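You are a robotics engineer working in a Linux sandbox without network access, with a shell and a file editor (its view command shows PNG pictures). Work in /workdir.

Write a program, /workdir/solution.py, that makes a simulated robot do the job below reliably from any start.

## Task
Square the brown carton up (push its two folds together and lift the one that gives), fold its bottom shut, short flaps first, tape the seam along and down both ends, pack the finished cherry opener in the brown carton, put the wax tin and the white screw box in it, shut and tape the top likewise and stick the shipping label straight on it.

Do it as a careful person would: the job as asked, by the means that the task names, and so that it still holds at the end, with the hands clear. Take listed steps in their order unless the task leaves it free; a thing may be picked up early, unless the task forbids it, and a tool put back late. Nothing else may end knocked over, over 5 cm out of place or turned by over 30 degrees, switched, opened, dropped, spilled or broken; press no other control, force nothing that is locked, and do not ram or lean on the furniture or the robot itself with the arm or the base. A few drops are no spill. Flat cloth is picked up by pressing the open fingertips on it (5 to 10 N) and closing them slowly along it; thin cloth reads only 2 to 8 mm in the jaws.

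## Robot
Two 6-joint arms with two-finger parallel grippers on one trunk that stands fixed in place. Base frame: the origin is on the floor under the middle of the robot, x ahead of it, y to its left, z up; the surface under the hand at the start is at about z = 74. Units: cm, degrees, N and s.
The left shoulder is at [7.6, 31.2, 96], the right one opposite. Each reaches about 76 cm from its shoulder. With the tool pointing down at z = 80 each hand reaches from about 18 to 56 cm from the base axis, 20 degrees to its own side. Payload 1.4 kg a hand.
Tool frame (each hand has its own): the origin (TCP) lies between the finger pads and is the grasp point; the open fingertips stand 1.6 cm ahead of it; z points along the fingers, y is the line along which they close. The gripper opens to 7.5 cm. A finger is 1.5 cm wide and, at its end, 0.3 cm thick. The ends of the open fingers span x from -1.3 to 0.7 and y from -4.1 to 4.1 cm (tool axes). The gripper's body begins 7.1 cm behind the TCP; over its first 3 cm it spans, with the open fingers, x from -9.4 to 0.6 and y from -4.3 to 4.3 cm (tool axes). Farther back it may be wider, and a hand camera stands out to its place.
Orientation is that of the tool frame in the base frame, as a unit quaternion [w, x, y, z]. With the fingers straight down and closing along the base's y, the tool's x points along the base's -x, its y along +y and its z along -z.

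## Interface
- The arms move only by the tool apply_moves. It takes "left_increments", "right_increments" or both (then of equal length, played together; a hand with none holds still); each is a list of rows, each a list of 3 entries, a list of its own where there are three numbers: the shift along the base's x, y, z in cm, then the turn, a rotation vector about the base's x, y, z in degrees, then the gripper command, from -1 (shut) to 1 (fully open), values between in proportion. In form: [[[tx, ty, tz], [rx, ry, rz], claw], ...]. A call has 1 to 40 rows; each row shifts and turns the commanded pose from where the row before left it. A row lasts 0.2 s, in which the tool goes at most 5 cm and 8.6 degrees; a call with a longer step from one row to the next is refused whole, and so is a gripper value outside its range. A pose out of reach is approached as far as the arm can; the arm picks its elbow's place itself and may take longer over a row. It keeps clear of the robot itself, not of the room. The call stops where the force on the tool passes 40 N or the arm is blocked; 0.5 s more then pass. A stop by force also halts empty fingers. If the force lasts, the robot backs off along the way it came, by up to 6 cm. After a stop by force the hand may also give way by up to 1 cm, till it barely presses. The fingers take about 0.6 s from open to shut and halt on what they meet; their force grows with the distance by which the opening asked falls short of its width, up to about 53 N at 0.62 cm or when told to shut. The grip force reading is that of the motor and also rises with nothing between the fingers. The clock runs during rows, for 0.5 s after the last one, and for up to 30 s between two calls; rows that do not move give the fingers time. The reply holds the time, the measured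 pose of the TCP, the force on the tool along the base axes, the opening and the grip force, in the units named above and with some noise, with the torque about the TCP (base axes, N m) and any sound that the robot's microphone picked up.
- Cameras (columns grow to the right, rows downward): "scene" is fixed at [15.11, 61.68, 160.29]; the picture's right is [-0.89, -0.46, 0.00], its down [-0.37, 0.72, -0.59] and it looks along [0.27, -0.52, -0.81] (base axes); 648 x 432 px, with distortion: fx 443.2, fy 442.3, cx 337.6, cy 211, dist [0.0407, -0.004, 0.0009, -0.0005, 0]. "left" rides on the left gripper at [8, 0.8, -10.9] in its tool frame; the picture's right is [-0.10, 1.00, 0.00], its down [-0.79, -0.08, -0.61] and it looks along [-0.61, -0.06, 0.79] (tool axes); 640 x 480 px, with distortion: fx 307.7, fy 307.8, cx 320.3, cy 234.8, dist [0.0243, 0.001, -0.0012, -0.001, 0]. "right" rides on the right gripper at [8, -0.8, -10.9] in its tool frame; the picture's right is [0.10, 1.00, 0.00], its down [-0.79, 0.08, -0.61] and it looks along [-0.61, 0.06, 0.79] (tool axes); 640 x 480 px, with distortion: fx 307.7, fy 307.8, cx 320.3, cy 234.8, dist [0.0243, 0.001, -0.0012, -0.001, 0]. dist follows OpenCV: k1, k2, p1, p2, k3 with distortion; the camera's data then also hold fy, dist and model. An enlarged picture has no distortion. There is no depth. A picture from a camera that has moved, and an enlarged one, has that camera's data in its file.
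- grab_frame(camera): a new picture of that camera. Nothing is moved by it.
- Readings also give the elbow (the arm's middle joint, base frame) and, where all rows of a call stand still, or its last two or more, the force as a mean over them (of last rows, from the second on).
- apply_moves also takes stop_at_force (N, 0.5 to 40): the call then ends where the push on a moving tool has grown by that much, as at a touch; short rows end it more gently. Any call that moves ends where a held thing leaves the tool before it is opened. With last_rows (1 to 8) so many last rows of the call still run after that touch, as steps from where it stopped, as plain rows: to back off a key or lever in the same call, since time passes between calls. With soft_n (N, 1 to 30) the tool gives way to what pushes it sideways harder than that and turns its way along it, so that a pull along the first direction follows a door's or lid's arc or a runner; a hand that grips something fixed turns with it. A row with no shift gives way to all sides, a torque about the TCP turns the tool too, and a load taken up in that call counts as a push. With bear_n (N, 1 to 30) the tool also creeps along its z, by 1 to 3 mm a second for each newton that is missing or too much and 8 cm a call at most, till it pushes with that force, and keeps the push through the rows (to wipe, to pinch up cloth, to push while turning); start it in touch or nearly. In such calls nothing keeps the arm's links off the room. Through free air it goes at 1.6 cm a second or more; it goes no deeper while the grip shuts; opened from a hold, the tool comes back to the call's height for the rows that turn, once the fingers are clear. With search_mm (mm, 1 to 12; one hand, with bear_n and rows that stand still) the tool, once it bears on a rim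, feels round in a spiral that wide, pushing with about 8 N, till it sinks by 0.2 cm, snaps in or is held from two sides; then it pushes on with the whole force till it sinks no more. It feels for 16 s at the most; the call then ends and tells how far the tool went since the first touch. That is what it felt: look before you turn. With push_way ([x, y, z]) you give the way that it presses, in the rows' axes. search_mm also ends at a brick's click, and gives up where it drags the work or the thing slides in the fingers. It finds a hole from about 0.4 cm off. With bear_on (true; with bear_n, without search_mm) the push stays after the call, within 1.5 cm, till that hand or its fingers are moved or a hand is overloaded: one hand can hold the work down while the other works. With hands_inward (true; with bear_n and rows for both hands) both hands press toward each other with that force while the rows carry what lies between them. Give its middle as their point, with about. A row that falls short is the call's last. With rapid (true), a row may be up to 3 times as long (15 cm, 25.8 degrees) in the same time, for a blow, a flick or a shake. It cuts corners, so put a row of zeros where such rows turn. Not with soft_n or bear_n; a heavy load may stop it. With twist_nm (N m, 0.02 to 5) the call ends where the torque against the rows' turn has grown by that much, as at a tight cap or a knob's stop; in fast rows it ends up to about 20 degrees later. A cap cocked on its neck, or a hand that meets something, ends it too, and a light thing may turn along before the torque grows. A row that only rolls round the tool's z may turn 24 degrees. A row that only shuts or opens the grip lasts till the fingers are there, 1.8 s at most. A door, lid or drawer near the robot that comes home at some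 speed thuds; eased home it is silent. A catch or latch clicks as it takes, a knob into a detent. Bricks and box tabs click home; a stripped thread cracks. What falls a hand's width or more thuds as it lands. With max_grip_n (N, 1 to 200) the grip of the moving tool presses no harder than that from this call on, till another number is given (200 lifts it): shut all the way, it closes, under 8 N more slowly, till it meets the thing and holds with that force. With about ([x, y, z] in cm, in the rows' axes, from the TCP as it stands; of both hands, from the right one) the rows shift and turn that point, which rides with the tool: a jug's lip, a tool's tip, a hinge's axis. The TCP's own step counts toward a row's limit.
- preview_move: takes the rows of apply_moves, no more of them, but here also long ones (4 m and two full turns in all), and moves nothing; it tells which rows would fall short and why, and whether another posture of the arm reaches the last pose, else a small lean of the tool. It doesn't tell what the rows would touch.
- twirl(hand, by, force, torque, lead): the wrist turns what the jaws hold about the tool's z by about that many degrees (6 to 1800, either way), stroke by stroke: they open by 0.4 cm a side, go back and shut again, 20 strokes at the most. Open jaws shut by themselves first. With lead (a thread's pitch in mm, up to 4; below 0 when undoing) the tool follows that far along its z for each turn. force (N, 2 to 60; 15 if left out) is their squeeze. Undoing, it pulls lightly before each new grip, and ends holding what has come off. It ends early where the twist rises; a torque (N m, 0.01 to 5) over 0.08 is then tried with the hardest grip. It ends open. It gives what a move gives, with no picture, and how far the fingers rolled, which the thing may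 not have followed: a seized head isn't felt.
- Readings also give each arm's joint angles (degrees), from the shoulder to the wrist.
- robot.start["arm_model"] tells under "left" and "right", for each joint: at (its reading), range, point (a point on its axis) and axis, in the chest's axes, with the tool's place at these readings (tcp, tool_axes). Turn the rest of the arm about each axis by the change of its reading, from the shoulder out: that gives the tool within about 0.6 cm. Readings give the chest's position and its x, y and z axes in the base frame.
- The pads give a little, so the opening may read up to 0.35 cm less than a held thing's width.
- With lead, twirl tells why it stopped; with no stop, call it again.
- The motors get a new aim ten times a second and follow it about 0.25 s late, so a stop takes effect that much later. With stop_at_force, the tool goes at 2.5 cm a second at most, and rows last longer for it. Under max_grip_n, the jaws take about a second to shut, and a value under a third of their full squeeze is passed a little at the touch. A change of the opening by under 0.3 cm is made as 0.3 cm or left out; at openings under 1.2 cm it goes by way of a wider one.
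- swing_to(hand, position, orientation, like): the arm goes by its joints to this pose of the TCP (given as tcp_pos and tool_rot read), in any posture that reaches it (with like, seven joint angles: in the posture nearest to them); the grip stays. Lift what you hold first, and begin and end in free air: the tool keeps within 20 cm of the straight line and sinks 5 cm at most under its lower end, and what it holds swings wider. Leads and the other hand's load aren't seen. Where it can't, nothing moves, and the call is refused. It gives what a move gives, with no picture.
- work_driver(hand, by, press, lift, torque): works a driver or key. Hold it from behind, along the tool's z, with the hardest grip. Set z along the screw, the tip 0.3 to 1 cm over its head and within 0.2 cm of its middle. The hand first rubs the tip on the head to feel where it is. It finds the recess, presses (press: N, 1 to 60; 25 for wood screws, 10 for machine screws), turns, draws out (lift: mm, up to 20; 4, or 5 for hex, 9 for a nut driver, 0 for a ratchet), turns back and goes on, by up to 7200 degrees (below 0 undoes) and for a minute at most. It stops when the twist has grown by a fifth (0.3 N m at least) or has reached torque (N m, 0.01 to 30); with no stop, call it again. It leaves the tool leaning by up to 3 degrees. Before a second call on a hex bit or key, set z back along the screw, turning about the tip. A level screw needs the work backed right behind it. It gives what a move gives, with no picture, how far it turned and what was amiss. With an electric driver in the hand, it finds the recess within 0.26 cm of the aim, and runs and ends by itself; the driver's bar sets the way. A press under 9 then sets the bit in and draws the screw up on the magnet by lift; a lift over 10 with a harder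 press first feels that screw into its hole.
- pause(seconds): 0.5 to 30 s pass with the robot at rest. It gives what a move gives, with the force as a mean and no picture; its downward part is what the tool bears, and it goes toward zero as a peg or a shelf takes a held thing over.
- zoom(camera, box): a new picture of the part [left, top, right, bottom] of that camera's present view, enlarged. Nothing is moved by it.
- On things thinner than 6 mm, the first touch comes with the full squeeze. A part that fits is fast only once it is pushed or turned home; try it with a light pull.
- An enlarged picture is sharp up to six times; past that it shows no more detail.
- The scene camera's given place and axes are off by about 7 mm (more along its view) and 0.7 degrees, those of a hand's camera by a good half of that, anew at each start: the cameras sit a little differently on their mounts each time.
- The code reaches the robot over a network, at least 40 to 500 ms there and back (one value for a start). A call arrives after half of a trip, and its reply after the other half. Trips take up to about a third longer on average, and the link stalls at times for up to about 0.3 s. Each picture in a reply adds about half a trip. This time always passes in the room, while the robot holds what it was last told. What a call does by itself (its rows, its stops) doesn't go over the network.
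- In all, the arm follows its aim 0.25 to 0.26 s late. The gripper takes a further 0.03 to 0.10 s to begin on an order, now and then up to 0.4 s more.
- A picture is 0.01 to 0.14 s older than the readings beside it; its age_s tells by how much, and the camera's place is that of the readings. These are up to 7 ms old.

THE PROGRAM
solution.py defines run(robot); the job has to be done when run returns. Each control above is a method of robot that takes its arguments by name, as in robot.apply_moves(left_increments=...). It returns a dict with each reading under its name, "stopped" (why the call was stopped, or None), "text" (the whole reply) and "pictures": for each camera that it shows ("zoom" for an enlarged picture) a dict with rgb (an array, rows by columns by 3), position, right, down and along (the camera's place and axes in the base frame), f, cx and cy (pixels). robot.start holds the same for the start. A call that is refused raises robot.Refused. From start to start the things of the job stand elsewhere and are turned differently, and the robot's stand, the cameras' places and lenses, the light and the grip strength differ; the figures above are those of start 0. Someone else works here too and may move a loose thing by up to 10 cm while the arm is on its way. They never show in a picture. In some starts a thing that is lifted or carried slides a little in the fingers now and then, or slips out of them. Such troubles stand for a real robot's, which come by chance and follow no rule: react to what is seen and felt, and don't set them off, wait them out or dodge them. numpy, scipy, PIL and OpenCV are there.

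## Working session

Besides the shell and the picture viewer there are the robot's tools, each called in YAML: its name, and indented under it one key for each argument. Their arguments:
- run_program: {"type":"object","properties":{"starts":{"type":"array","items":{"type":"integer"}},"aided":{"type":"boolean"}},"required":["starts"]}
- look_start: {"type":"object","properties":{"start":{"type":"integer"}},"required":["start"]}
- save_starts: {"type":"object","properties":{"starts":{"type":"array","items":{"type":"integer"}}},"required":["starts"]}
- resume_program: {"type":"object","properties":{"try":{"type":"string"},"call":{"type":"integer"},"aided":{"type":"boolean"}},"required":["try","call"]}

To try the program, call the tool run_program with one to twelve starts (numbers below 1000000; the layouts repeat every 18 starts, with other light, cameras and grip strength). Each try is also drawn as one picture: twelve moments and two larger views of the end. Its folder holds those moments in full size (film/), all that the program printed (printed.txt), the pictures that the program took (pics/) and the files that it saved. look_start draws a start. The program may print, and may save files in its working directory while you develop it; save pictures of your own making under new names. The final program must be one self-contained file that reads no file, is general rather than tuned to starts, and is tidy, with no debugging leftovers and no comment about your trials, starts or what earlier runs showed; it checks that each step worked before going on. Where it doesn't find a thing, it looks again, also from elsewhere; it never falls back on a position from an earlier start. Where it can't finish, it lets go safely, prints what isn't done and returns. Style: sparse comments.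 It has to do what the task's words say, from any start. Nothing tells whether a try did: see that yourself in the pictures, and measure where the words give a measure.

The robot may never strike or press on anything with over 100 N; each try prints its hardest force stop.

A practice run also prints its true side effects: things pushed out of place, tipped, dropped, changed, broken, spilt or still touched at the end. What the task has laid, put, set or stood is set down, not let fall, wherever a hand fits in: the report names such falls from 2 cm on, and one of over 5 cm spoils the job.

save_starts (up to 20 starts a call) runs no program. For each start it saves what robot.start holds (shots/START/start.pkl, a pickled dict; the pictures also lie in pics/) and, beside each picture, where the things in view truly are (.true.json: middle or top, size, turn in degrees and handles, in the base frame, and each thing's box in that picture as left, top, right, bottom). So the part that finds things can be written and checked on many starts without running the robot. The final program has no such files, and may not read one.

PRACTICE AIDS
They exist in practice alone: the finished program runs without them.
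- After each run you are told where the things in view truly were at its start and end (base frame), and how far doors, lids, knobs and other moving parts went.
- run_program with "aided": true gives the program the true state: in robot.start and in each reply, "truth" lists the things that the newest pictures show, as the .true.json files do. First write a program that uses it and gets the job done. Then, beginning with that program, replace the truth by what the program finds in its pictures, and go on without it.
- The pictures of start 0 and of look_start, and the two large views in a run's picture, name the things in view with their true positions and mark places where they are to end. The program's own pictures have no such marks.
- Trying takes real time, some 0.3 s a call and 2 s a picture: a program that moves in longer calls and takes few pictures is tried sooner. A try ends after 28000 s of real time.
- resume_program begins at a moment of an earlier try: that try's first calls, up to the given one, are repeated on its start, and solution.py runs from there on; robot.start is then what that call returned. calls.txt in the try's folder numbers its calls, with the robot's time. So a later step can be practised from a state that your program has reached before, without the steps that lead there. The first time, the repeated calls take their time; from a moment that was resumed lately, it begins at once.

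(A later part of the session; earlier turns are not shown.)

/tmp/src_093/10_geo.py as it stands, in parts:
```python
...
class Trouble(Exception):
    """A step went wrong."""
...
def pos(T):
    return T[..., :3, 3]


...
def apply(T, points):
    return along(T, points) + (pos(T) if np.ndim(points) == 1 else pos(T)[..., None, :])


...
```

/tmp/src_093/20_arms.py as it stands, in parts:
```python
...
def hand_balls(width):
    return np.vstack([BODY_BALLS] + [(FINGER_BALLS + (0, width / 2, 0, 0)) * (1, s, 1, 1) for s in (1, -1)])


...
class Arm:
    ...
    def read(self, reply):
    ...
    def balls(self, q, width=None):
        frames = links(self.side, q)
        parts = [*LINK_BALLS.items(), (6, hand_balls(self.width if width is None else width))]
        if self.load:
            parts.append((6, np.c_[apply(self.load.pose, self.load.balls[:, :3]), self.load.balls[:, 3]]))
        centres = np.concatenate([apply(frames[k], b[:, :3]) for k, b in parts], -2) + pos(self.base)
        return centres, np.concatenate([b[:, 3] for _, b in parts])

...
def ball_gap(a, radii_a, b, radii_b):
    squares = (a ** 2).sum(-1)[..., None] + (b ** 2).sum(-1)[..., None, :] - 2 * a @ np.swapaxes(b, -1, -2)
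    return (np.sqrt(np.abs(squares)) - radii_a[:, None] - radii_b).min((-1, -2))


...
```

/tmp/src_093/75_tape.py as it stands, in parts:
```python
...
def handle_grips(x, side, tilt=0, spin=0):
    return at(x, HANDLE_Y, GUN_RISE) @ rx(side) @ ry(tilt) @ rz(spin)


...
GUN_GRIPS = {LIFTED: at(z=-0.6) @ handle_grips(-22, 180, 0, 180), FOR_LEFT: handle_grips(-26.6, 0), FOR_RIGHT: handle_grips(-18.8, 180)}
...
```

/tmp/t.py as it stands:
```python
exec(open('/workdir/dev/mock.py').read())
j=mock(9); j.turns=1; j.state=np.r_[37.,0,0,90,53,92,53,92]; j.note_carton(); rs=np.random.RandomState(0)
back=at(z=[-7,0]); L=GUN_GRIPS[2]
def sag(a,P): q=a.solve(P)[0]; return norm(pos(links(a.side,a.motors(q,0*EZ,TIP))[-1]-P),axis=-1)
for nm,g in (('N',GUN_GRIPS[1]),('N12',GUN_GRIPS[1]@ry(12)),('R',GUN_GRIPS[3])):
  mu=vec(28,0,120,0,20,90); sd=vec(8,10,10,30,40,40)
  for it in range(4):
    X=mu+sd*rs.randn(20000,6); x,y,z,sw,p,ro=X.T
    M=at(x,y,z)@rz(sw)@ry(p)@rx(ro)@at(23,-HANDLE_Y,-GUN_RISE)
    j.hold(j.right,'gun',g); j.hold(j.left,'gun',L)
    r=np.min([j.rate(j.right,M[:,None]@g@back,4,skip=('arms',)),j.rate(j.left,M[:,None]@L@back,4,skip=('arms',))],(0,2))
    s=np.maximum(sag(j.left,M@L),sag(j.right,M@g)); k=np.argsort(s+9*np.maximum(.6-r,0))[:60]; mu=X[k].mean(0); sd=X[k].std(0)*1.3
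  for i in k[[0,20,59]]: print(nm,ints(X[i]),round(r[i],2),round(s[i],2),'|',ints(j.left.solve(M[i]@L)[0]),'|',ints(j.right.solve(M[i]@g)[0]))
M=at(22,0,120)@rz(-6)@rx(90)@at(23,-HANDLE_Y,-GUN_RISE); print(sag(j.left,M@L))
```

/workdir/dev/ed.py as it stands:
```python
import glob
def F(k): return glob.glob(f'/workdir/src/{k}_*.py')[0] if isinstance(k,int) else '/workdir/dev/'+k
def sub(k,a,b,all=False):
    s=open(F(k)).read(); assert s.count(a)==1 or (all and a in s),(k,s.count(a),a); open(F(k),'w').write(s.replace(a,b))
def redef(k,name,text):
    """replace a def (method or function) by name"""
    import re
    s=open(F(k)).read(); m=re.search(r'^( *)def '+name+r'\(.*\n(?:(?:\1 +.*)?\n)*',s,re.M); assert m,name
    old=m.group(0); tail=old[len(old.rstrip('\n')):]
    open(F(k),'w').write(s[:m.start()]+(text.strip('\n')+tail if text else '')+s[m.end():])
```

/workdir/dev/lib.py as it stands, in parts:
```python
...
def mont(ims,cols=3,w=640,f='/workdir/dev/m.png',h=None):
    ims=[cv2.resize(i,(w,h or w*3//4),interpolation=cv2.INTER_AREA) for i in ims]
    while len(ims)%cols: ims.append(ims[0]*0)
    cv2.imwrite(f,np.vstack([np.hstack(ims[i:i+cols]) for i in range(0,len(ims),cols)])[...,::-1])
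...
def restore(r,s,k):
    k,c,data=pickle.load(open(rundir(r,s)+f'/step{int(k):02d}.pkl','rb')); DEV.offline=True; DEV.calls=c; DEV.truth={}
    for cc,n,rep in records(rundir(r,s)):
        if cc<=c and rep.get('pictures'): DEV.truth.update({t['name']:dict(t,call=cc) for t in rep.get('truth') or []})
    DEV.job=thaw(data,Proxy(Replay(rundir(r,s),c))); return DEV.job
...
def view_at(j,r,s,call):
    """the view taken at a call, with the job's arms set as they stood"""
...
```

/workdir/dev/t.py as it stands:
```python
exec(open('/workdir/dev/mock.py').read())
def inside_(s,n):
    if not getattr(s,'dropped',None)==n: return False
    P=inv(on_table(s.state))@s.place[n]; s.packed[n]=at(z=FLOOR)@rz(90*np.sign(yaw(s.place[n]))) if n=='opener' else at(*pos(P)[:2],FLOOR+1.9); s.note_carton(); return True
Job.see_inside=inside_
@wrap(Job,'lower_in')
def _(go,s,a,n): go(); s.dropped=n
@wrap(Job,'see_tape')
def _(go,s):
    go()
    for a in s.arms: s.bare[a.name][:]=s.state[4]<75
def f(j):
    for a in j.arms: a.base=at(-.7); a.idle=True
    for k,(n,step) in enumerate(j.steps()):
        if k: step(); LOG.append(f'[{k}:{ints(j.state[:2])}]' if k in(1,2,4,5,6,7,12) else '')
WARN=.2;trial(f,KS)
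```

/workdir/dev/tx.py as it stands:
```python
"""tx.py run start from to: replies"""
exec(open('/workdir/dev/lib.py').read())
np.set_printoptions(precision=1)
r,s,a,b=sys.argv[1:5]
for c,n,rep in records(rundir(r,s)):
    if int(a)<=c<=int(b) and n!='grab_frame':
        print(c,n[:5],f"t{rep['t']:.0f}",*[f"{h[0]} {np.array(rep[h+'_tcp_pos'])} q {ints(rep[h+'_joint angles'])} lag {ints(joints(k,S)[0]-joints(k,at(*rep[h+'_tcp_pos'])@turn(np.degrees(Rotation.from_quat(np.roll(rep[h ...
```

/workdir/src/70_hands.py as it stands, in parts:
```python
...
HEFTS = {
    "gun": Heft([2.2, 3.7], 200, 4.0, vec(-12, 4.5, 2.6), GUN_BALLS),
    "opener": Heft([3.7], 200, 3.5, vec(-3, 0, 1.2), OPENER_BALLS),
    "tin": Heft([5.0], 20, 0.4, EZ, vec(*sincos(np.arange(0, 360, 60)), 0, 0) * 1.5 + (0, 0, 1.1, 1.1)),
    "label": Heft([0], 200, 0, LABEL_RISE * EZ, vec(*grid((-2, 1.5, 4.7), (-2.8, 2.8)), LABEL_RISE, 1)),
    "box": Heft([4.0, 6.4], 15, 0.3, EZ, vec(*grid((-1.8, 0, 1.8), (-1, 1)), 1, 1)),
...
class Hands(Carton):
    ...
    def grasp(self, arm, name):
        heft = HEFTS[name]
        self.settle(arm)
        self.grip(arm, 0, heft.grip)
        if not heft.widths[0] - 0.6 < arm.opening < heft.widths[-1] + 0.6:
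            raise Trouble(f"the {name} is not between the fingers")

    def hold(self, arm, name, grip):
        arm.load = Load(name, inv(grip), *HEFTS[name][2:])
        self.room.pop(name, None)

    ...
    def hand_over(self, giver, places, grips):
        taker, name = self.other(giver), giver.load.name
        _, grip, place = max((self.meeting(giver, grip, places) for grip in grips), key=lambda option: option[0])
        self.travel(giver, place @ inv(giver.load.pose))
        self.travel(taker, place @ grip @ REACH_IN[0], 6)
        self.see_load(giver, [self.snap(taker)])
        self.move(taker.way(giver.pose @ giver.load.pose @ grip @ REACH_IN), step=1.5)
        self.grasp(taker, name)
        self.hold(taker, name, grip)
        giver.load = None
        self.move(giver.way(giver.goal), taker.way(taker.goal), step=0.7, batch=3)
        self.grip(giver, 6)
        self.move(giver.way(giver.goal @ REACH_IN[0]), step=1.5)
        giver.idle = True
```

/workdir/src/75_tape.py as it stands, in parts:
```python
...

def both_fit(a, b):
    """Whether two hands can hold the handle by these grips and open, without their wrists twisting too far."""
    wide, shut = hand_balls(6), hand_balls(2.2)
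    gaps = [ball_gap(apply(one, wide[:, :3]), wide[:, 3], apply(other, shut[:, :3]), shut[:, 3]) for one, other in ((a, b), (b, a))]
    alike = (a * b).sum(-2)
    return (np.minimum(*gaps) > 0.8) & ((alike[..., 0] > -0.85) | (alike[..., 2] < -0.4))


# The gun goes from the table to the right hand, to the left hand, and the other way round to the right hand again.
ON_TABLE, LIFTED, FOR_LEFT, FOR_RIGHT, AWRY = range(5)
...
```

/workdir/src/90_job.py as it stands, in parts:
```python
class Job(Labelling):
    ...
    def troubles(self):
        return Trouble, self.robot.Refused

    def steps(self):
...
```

```bash
cd /workdir; cut -c1-200 runs/095_start50/printed.txt | grep -v '^ *$' | head -60; cut -c1-260 /tmp/mock_all
```

```text
#170 locate gun 0.3,-0.4,0
#174 picked gun r t0 y0 w2.18 0 0 2 [-0.2 0.1 -0.6]
#178 load r [-0.3 0.1 -0.1] [-0. 0.4 -0.1] m0.79 roller [0.4 11.7 28.1] e [0.7 0.3 -0.4]
#186 passed l(-27 z0 0 9 x1) o2.18
#190 !! the gun slipped move<grip
dropped {'centre': [32.0, 30.6, 79.6], 'yaw': -160.0, 'tilt': 170, 'call': 194}
#198 locate gun -0.5,10.2,-0
found [31.2 31.5 79.5] [-0.9 -0.4 -0. ] [-0. 0. -1.] {'centre': [32.0, 30.6, 79.6], 'yaw': -160.0, 'tilt': 170, 'call': 198}
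#200 locate gun -0.8,10.5,1
#204 picked gun l t180 y-0 w2.18 0 0 2 [-0.1 -0. -0.6]
#208 load l [0. -0.4 -0.7] [-0.1 -5.8 1.3] m0.75 roller [-20.7 0.1 4.4] e [0.4 0.2 0.5]
#215 stopped in row 5 (left hand): the force on the tool passed its limit a send<move<hand_over<<lambda>
#215 !! stopped in row 5 (left hand): the force on the tool passed its limit at 46 N (the readings are from after the stop) (hand on the other arm); the commanded pose is now the measured one move<han
#222 stopped in row 4 (left hand): the force on the tool passed its limit a send<travel<hand_over<<lambda>
#222 !! stopped in row 4 (left hand): the force on the tool passed its limit at 45 N (the readings are from after the stop) (hand on the other arm); the commanded pose is now the measured one travel<h
#227 stopped in row 4 (right hand): the force on the tool passed its limit send<travel<hand_over<<lambda>
#227 !! stopped in row 4 (right hand): the force on the tool passed its limit at 49 N (the readings are from after the stop) (hand on the other arm); the commanded pose is now the measured one travel<
#233 !! the gun slipped travel<hand_over<bring_gun<step
#241 locate gun False
#243 locate gun False
#245 locate gun False
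#247 locate gun False
#249 locate gun False
#251 locate gun False
#253 locate gun False
#253 !! the gun was not found find<step
0 [1:35 -12] [2:35 -1]  [4:35 -1] [5:35 0] [6:40 -6] [7:37 -2] [12:40 6] | 1376s cpu53
1 [1:31 -1] carry0.2(self@1)(gun@0) [2:35 0]  [4:35 0] pick:r0.2(gun@1) [5:35 0] [6:35 0] [7:35 0] prop_poses:r-0.0(leaflet@0) [12:36 6] | 1336s cpu54
2 [1:35 -5] [2:36 0]  [4:36 0] [5:36 0] [6:40 -6] [7:37 0] [12:42 2] | 1349s cpu50
3 [1:35 -10] carry0.1(joint@3 q3)(joint@7 q4) [2:34 -2]  [4:37 -2] [5:37 0] carry0.1(joint@0 q4)(self@10) [6:40 -6] [7:37 -2] [12:40 0] | 1400s cpu60
4 [1:42 -9] [2:40 -6]  [4:37 -2] [5:37 0] [6:37 -6] [7:37 -2] [12:42 0] | 1405s cpu54
5 [1:36 -1] [2:37 0]  [4:37 0] [5:41 4] [6:37 3] [7:37 0] put:l0.2(top@2) [12:42 2] | 1370s cpu49
6 [1:33 -1] [2:37 -3]  [4:37 0] [5:37 0] [6:37 -6] [7:37 0] [12:42 2] | 1341s cpu50
7 [1:32 -5] [2:37 -3]  [4:37 0] [5:37 0] [6:37 -3] [7:37 0] [12:42 2] | 1410s cpu53
8 [1:32 0] carry0.1(opener@0)(self@0) [2:32 0]  [4:36 0] pick:r0.2(gun@1) [5:36 0] carry-0.0(joint@0 q4)(joint@3 q4) [6:34 0] [7:34 0] [12:38 6] | 1322s cpu31
```

View /workdir/runs/095_start50/film.png

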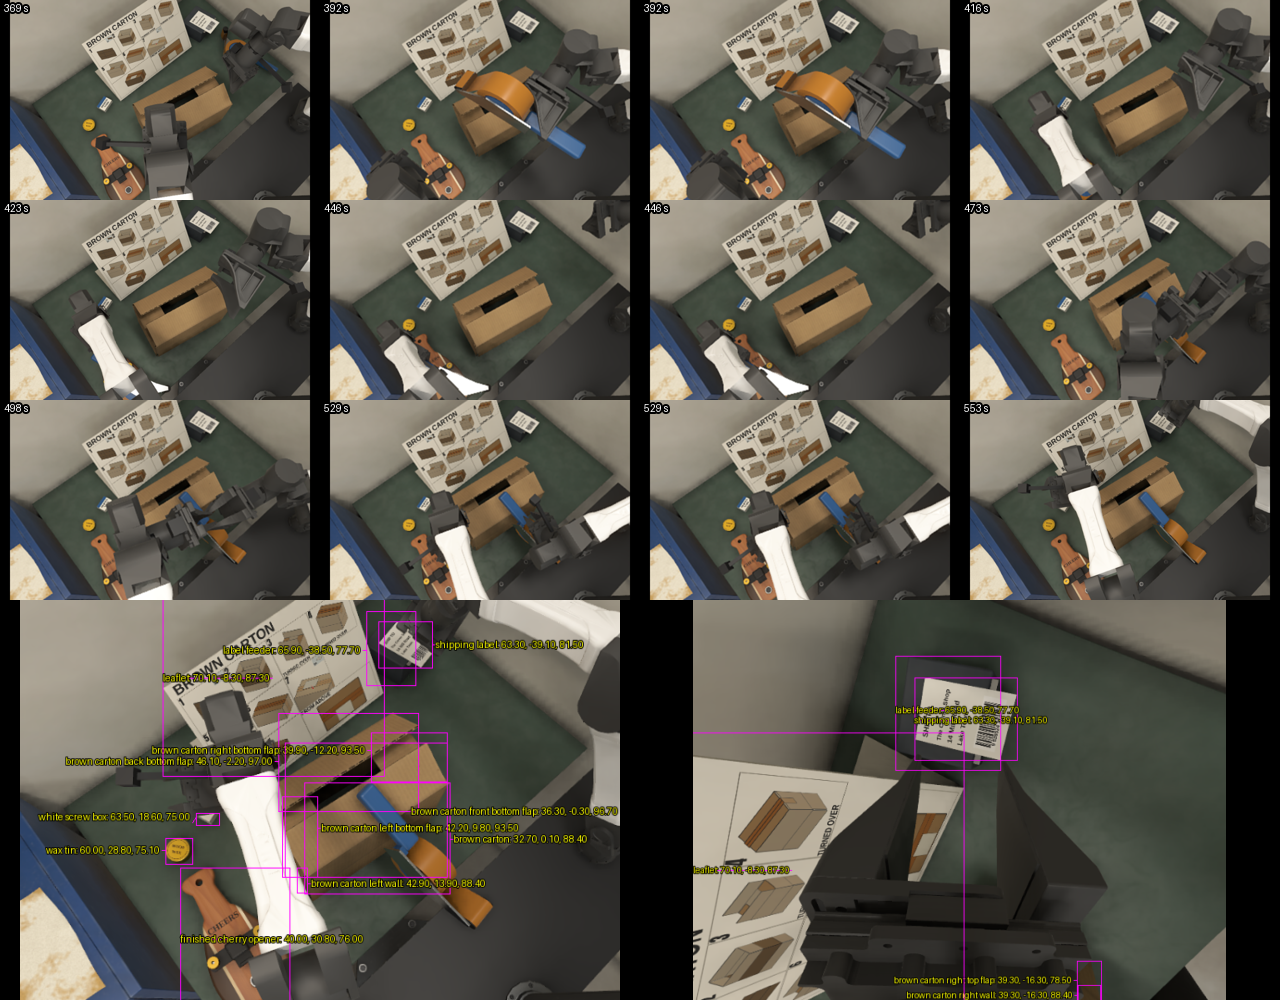

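```bash
cd /workdir && dev/py dev/tx.py 95 50 208 223 | cut -c1-230; cat > /tmp/a.py <<'E'
exec(open('/workdir/dev/lib.py').read())
j=restore(90,50,5)
for c in (211,213,214,215,216,222,227):
    view_at(j,95,50,c); l,r=j.arms; T=inv(l.pose)@r.pose
    (a,ra),(b,rb)=l.balls(l.q,l.opening),r.balls(r.q,r.opening)
    D=norm(a[:,None]-b,axis=2)-ra[:,None]-rb; k=np.argsort(D.ravel())[:4]
    print(c,pos(T),T[:3,0],T[:3,2],[(int(i//len(b)),int(i%len(b)),float(D.flat[i].round(1))) for i in k])
import glob
F=sorted(glob.glob('/workdir/runs/095_start50/film/*'));print(F)
mont([cv2.imread(f)[...,::-1][100:400,200:600] for f in F[7:9]]+[view_at(j,95,50,208).rgb],3,600)
E
dev/py /tmp/a.py | cut -c1-250
```

```text
209 apply t458 l [ 22.3  -0.2 122.7] q 41 -21 0 98 28 41 -8 lag 0 -1 -1 -4 -1 0 F 0 0 -3 o2.18 g57 | r [ 23.8   0.9 115.8] q 37 -26 0 133 -23 39 16 lag 0 0 -1 0 0 -1 F -2 -2 -1 o5.98 g0 |  
210 apply t459 l [ 22.3  -0.2 122.7] q 41 -21 0 98 28 41 -8 lag 0 -1 -1 -4 -1 0 F 1 -1 -4 o2.18 g58 | r [ 23.9   1.  116.3] q 38 -26 0 132 -22 40 16 lag 0 0 0 0 0 0 F -1 -1 0 o5.98 g0 |  
211 apply t464 l [ 22.3  -0.2 122.7] q 41 -21 0 98 28 41 -8 lag 0 -1 -1 -4 -1 0 F 1 0 -2 o2.16 g57 | r [ 24.1   1.  116.3] q 38 -26 0 132 -23 40 16 lag 0 0 0 1 0 0 F 0 0 0 o2.9 g57 |  
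212 apply t466 l [ 22.2  -0.2 122.6] q 41 -21 0 99 28 41 -8 lag 0 0 0 -1 0 0 F 1 0 0 o2.16 g57 | r [ 24.    1.  116.5] q 38 -26 0 132 -24 40 16 lag 0 -1 -1 -2 -1 -1 F 0 0 -3 o2.9 g57 |  
213 apply t468 l [ 22.2  -0.2 122.6] q 41 -21 0 99 28 41 -8 lag 0 0 0 0 0 0 F 2 0 0 o2.16 g57 | r [ 24.1   1.  116.6] q 38 -26 0 132 -24 40 15 lag 0 -1 -2 -4 -1 0 F -1 1 -6 o2.9 g57 |  
214 apply t473 l [ 22.1  -0.2 122.7] q 41 -21 0 99 28 41 -8 lag 0 0 0 0 0 0 F 0 0 2 o2.46 g0 | r [ 24.1   1.  116.7] q 38 -26 0 132 -24 40 15 lag 0 -1 -1 -4 -1 0 F 0 -1 -4 o3.17 g57 |  
215 apply t475 l [ 22.6   1.8 122.9] q 34 -20 0 97 32 30 -13 lag 10 -4 -4 15 -4 8 F 2 16 2 o2.52 g0 | r [ 24.5   2.7 116.8] q 41 -23 0 131 -26 44 14 lag -3 -3 -1 -1 3 2 F 1 -13 3 o3.19 g59 | stopped in row 5 (left hand): the force
216 apply t476 l [ 22.4   1.6 123. ] q 35 -20 0 97 31 30 -13 lag 1 0 0 1 0 0 F 1 -1 -1 o2.73 g0 | r [ 24.4   2.6 116.9] q 41 -24 0 131 -26 44 14 lag 0 -1 -2 -5 -1 -1 F 2 2 0 o3.4 g57 |  
217 apply t478 l [ 22.9   3.2 122.3] q 30 -21 0 98 35 25 -18 lag 5 -1 -2 8 -3 5 F -3 -31 -4 o2.54 g0 | r [ 24.8   3.9 116.3] q 43 -21 0 131 -27 47 12 lag -2 -3 -1 -4 2 1 F 2 28 1 o3.21 g58 |  
218 swing t479 l [ 23.1   2.5 122.3] q 32 -20 0 98 32 26 -16 lag 1 0 0 2 -1 1 F 0 -6 2 o2.6 g0 | r [ 25.1   3.4 116.3] q 42 -22 0 131 -26 46 12 lag -1 -3 -1 -4 1 1 F 1 10 0 o3.28 g57 |  
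219 apply t481 l [ 23.5   0.8 122. ] q 34 -18 0 98 28 27 -16 lag 4 -3 0 5 -2 1 F -2 -29 -2 o2.1 g0 | r [ 25.6   1.4 115.8] q 38 -24 0 133 -26 42 11 lag -3 -4 0 -4 2 2 F 3 32 2 o2.77 g56 |  
220 swing t482 l [ 23.5   1.4 122.4] q 33 -19 0 98 29 26 -17 lag 2 -2 0 5 -1 0 F -1 -16 0 o2.06 g0 | r [ 25.7   2.2 116.4] q 39 -23 0 132 -28 43 10 lag -1 -2 -1 -3 0 -1 F 1 12 0 o2.73 g57 |  
221 apply t484 l [ 24.2   1.9 122.9] q 32 -19 0 98 28 27 -16 lag 1 -1 0 6 -2 1 F 2 -11 0 o1.64 g0 | r [ 26.2   2.2 116.7] q 37 -19 0 122 -12 36 3 lag -2 -1 -1 -2 1 2 F -3 10 -4 o2.31 g57 |  
222 apply t486 l [ 24.5   3.4 123.4] q 27 -22 0 103 19 20 -12 lag 12 -9 6 -11 -4 -15 F -2 -7 -2 o1.43 g0 | r [ 26.6   3.8 117.3] q 39 -17 0 121 -16 39 3 lag -4 -3 0 3 4 1 F 0 8 0 o2.06 g56 | stopped in row 4 (left hand): the force
223 apply t488 l [ 24.5   3.4 123.4] q 27 -21 0 102 21 20 -14 lag 0 -1 1 -2 0 -1 F 0 -2 0 o1.39 g0 | r [ 26.6   3.8 117.3] q 39 -17 0 121 -16 39 3 lag 0 -1 -1 -5 0 0 F 1 4 0 o2.04 g57 |  
211 [ 3.5 -0.2 -0.1] [1.  0.  0.1] [ 0.1 -0.  -1. ] [(21, 35, -0.1), (30, 26, 0.3), (22, 35, 0.4), (21, 33, 0.5)]
213 [ 3.6 -0.1 -0. ] [1.  0.  0.1] [ 0.1  0.  -1. ] [(21, 35, 0.1), (30, 26, 0.3), (22, 35, 0.6), (21, 33, 0.7)]
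214 [ 3.7 -0.1 -0.1] [1.  0.  0.1] [ 0.1 -0.  -1. ] [(21, 35, 0.1), (30, 26, 0.2), (22, 35, 0.6), (21, 33, 0.7)]
215 [ 3.5 -0.3  0.1] [1. 0. 0.] [ 0.  -0.1 -1. ] [(21, 35, 0.2), (21, 33, 0.4), (30, 24, 0.7), (22, 35, 0.7)]
216 [ 3.8 -0.2  0.1] [1. 0. 0.] [ 0.  -0.1 -1. ] [(21, 35, 0.3), (30, 26, 0.7), (21, 33, 0.8), (22, 35, 0.9)]
222 [ 3.5 -0.3  0.1] [1.  0.1 0. ] [ 0.  -0.1 -1. ] [(21, 35, 0.3), (21, 33, 0.5), (30, 24, 0.7), (30, 26, 0.7)]
227 [ 3.5 -0.2  0.2] [ 1.   0.1 -0.1] [-0.1 -0.1 -1. ] [(21, 33, 0.5), (21, 35, 0.5), (30, 24, 0.7), (30, 26, 1.0)]
['/workdir/runs/095_start50/film/00_369s.png', '/workdir/runs/095_start50/film/01_392s.png', '/workdir/runs/095_start50/film/02_392s.png', '/workdir/runs/095_start50/film/03_416s.png', '/workdir/runs/095_start50/film/04_423s.png', '/workdir/runs/095_
```

View /workdir/dev/m.png

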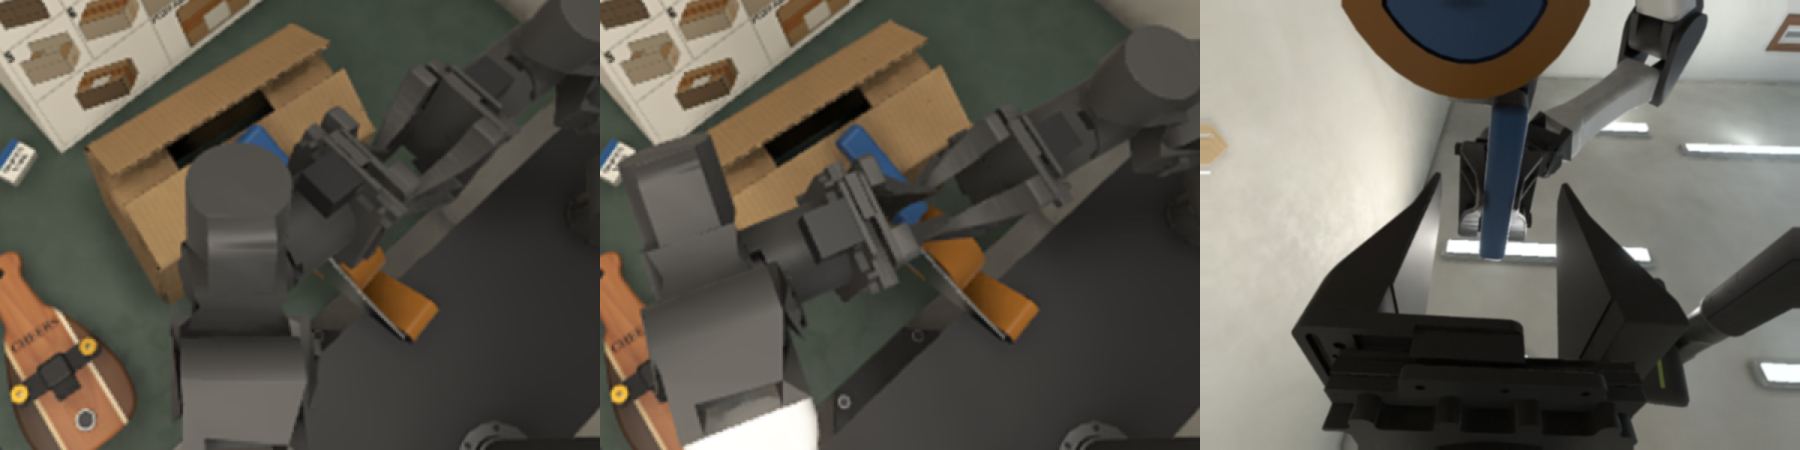

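```bash
cd /workdir && cat > /tmp/e.py <<'E'
exec(open('/workdir/dev/ed.py').read())
redef(75,'both_fit','''
def both_fit(a, b):
    """Whether two hands can hold the handle by these grips and open, without their wrists twisting too far."""
    wide, shut = hand_balls(6), hand_balls(2.2)
    gaps = [ball_gap(apply(a, one[:, :3]), one[:, 3], apply(b, other[:, :3]), other[:, 3])
            for one, other in ((wide, shut), (shut, wide), (shut, shut))]
    alike = (a * b).sum(-2)
    return (np.min(gaps, 0) > 0.8) & ((alike[..., 0] > -0.85) | (alike[..., 2] < -0.4))
''')
sub(70,'''        self.grasp(taker, name)
        self.hold(taker, name, grip)
''','''        self.grasp(taker, name)
        if min(abs(taker.opening - width) for width in HEFTS[name].widths) > 0.45:
            raise Trouble("the fingers shut on those of the other hand")
        self.hold(taker, name, grip)
''')
E
python3 /tmp/e.py; cat > /tmp/a.py <<'E'
exec(open('/workdir/dev/lib.py').read())
s=hand_balls(2.2)
def g(a,b): return ball_gap(apply(a,s[:,:3]),s[:,3],apply(b,s[:,:3]),s[:,3])
print(g(GUN_GRIPS[1],GUN_GRIPS[2]),g(GUN_GRIPS[2],GUN_GRIPS[3]),[g(handle_grips(x,0),GUN_GRIPS[3]) for x in(-22.5,-23,-23.5,-24,-25)])
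E
dev/py /tmp/a.py; grep -h "passed\|picked gun" runs/08[3-9]*/printed.txt runs/09*/printed.txt | grep -o " [wo][0-9]\.[0-9]*" | sort | uniq -c; dev/py dev/t2.py $(seq 0 17) | cut -c1-260; tail -9 /tmp/mock_all | cut -c1-260
```

```text
3.2389654018972784 3.0127292124656737 [np.float64(0.3899748742131919), np.float64(0.5931712199461188), np.float64(0.8819347291981423), np.float64(1.2301943396169397), np.float64(2.0345563690772233)]
      3  o2.18
      2  w2.16
      2  w2.17
     28  w2.18
      8  w2.19
0 lay2 43 -40 109: pick r(-22 z-3 0 8 x1) >0.87 l(-27 z9 0 0 x0) >0.82 r(-19 z0 0 -9 x1) >0.90 l(-27 z0 0 9 x1) >0.91 r(-20 z0 0 -9 x-1) False | 108s cpu3
1 lay3 31 -35 358: choose:r-1.4(carton@0) !! no room choose<pick<<lambda><_<<lambda><<lambda><_<<lambda><lift_gun<bring_gun | 0s cpu0
2 lay2 34 -33 235: pick r(-22 z-3 0 8 x1) >0.90 l(-27 z9 0 0 x0) >0.67 r(-19 z0 0 -9 x1) >0.91 l(-27 z0 0 9 x1) >0.89 r(-22 z0 0 -9 x-1) False | 105s cpu3
3 lay2 34 -34 91: pick r(-22 z0 0 9 x1) >0.84 l(-27 z0 0 -9 x1) >0.87 r(-19 z6 7 0 x-1) >0.17 l(-27 z0 0 9 x1) >0.82 r(-20 z0 0 -9 x-1) False | 116s cpu3
4 lay0 46 27 345: pick l(-22 z0 0 -9 x-1) >0.88 r(-27 z6 0 7 x-1) >0.91 l(-19 z0 9 0 x-1) hand_over>r-0.9(self@0) ho-0.6 81 24 87 50 -51 -85 >-0.61 r(-22 z6 0 -7 x-1) >0.63 l(-27 z0 0 9 x1) >0.96 r(-21 z0 0 -9 x-1) False | 134s cpu4
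5 lay0 50 -33 219: pick r(-22 z-2 0 -9 x1) >0.65 l(-27 z0 0 9 x1) >0.88 r(-22 z0 0 -9 x-1) False | 69s cpu2
6 lay3 43 -29 237: choose:r-0.1(carton@1) pick r(-24 z-3 8 -2 x1) >0.72 l(-19 z6 -7 0 x-1) >0.87 r(-27 z6 0 -7 x-1) >-0.35 l(-19 z0 9 0 x-1) !! the left hand cannot reach its goal travel<hand_over<<lambda><_<<lambda><<lambda><_<<lambda><bring_gun | 77s cpu1
7 lay2 49 25 191: pick l(-22 z-3 0 8 x1) >0.90 r(-27 z6 0 -7 x1) >0.08 l(-19 z0 9 0 x-1) >-0.03 r(-22 z6 0 -7 x-1) >0.66 l(-27 z0 0 9 x1) >0.95 r(-20 z0 0 -9 x-1) False | 132s cpu3
8 lay0 45 -36 209: pick r(-22 z-4 0 -8 x1) >0.88 l(-27 z0 0 9 x1) >0.11 r(-21 z-4 0 -8 x-1) False | 66s cpu2
9 lay3 26 8 270: pick l(-22 z0 9 0 x1) >0.85 r(-19 z6 -7 0 x-1) >0.91 l(-27 z0 0 9 x1) >0.92 r(-22 z0 0 -9 x-1) False | 90s cpu2
10 lay0 42 -25 333: pick r(-20 z-1 0 -9 x-1) >0.86 l(-27 z0 0 9 x1) >0.98 r(-21 z0 0 -9 x-1) False | 62s cpu1
11 lay2 34 -37 106: pick r(-22 z-4 0 8 x1) >0.92 l(-27 z6 -7 0 x1) >-0.07 r(-22 z0 0 -9 x-1) >0.90 l(-27 z0 0 9 x1) >0.98 r(-22 z0 0 -9 x-1) False | 107s cpu3
12 lay3 45 -34 236: pick r(-22 z-3 8 0 x1) >0.92 l(-27 z0 0 9 x1) >0.86 r(-20 z0 0 -9 x-1) False | 72s cpu2
13 lay0 44 25 3: pick l(-22 z0 0 -9 x-1) >0.89 r(-27 z6 0 7 x-1) >0.91 l(-19 z0 9 0 x-1) hand_over>r-0.9(self@0) ho-0.6 81 24 87 50 -51 -85 >-0.59 r(-22 z6 0 -7 x-1) >0.67 l(-27 z0 0 9 x1) >0.94 r(-20 z-1 0 -9 x-1) False | 130s cpu4
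14 lay3 29 -36 130: pick r(-22 z-4 8 0 x1) >0.93 l(-27 z0 0 9 x1) >0.87 r(-22 z0 0 -9 x-1) False | 65s cpu2
15 lay1 47 -30 223: pick r(-22 z-2 -9 0 x1) >0.76 l(-27 z0 9 0 x1) >0.88 r(-19 z6 -7 0 x-1) >0.93 l(-27 z0 0 9 x1) >0.91 r(-22 z0 0 -9 x-1) False | 110s cpu2
16 lay0 38 -26 24: pick r(-22 z0 0 -9 x-1) >0.85 l(-27 z0 0 9 x1) >0.98 r(-22 z0 0 -9 x-1) False | 61s cpu2
17 lay3 47 -25 237: pick r(-24 z-3 8 0 x1) >0.68 l(-19 z0 -9 0 x1) >0.86 r(-27 z9 0 0 x0) >0.71 l(-19 z0 9 0 x-1) >-0.26 r(-22 z6 0 -7 x-1) >0.43 l(-27 z0 0 9 x1) >0.96 r(-22 z0 0 -9 x-1) False | 174s cpu6
2 [1:35 -5] [2:36 0]  [4:36 0] [5:36 0] [6:40 -6] [7:37 0] [12:42 2] | 1349s cpu50
3 [1:35 -10] carry0.1(joint@3 q3)(joint@7 q4) [2:34 -2]  [4:37 -2] [5:37 0] carry0.1(joint@0 q4)(self@10) [6:40 -6] [7:37 -2] [12:40 0] | 1400s cpu60
4 [1:42 -9] [2:40 -6]  [4:37 -2] [5:37 0] [6:37 -6] [7:37 -2] [12:42 0] | 1405s cpu54
5 [1:36 -1] [2:37 0]  [4:37 0] [5:41 4] [6:37 3] [7:37 0] put:l0.2(top@2) [12:42 2] | 1370s cpu49
6 [1:33 -1] [2:37 -3]  [4:37 0] [5:37 0] [6:37 -6] [7:37 0] [12:42 2] | 1341s cpu50
7 [1:32 -5] [2:37 -3]  [4:37 0] [5:37 0] [6:37 -3] [7:37 0] [12:42 2] | 1410s cpu53
8 [1:32 0] carry0.1(opener@0)(self@0) [2:32 0]  [4:36 0] pick:r0.2(gun@1) [5:36 0] carry-0.0(joint@0 q4)(joint@3 q4) [6:34 0] [7:34 0] [12:38 6] | 1322s cpu31
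9 [1:33 0] [2:37 0]  [4:37 0] [5:41 4] [6:37 0] [7:37 0] [12:42 2] | 1318s cpu31
10 [1:36 -10] [2:37 -4]  [4:37 -4] [5:34 -2] [6:40 -4] [7:37 -4] [12:42 0] | 1396s cpu36
```

```bash
cd /workdir && cat > /tmp/e.py <<'E'
exec(open('/workdir/dev/ed.py').read())
sub(90,'''        return Trouble, self.robot.Refused
''','''        return Trouble, self.robot.Refused, ValueError, IndexError, cv2.error  # the last three: a picture showed nothing to fit
''')
E
python3 /tmp/e.py; sleep 150; tail -7 /tmp/mock_all | cut -c1-260; pgrep -f dev/t.py; cat dev/x.py; cat dev/dg; python3 dev/build.py x.py; cp -r src /tmp/src_096
```

```text
9 [1:33 0] [2:37 0]  [4:37 0] [5:41 4] [6:37 0] [7:37 0] [12:42 2] | 1318s cpu31
10 [1:36 -10] [2:37 -4]  [4:37 -4] [5:34 -2] [6:40 -4] [7:37 -4] [12:42 0] | 1396s cpu36
11 [1:35 -7] [2:37 0]  [4:37 0] [5:37 0] [6:40 -6] [7:37 0] [12:42 2] | 1319s cpu28
12 [1:42 0] [2:40 3]  [4:37 0] [5:37 0] carry0.1(opener@10)(gun@10) [6:40 0] [7:37 0] [12:42 2] | 1316s cpu31
13 [1:33 -13] [2:40 -6]  [4:37 -2] [5:37 0] [6:40 -6] [7:37 -2] [12:42 0] | 1405s cpu37
14 [1:32 -6] [2:37 -6]  [4:37 0] [5:37 0] [6:40 -6] [7:37 0] [12:42 2] | 1326s cpu34
15 [1:37 0] [2:37 0]  [4:37 0] [5:41 4] [6:37 3] [7:37 0] put:l0.2(top@2) [12:42 2] | 1356s cpu32
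16222
once(5)
#!/usr/bin/env python3
"""dg [run]: anomalies only"""
import sys,glob,re,os
r=int(sys.argv[1]) if len(sys.argv)>1 else int(sorted(os.listdir('/workdir/runs'))[-1][:3])
for d in sorted(glob.glob(f'/workdir/runs/{r:03d}_*'),key=lambda d:int(re.findall(r'start(\d+)',d)[0])):
    print('---',d[14:]); step=''
    for l in open(d+'/printed.txt'):
        l=l.strip(); keep=True
        if not l: continue
        if l.startswith('==') and 'end' not in l[:7]: step=l.split()[1]; continue
        num=lambda p:[float(x) for x in re.search(p+r' \[([^\]]*)\]',l).group(1).split()] if re.search(p+r' \[([^\]]*)\]',l) else [0,0,0]
        if ' see k' in l:
            m,n=re.search(r' m([\d.]+)/(\d+)',l).groups(); d_,e=num(' d'),num(r'\| e'); keep=float(m)<.76 or max(map(abs,d_[:2]))>4.5 or abs(d_[2])>9 or max(map(abs,e[:2]))>1.3 or abs(e[2])>3
        elif ' confirm' in l: keep=False
        elif ' load ' in l: keep=float(re.search(r' m([\d.]+)',l).group(1))<.55 or max(map(abs,num(r'\]')))>8 or max(map(abs,num(' e')))>1.5
        elif ' strip ' in l: keep=l.split()[-1].count('.')>3
        elif ' tape ' in l: keep=l.count('_') not in(0,18)
        elif ' locate ' in l: keep='False' in l or (',' in l and max(abs(float(x)) for x in l.split()[-1].split(',')[:2])>1.3)
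        elif ' picked ' in l: keep=False
        elif ' packed ' in l: keep='tilt' in l and 'tilt 0' not in l
        elif l.startswith('found'): keep=any(abs(float(x))>2 for x in re.findall(r'(-?\d+\.\d),',l))
        elif re.match(r'#\d+ ((rip|snap),? )+send',l): keep=False
        elif '!! stopped' in l: l=re.sub(r'stopped in.*one ','',l)
        if keep: print(step,l[:170])
2180 lines
```

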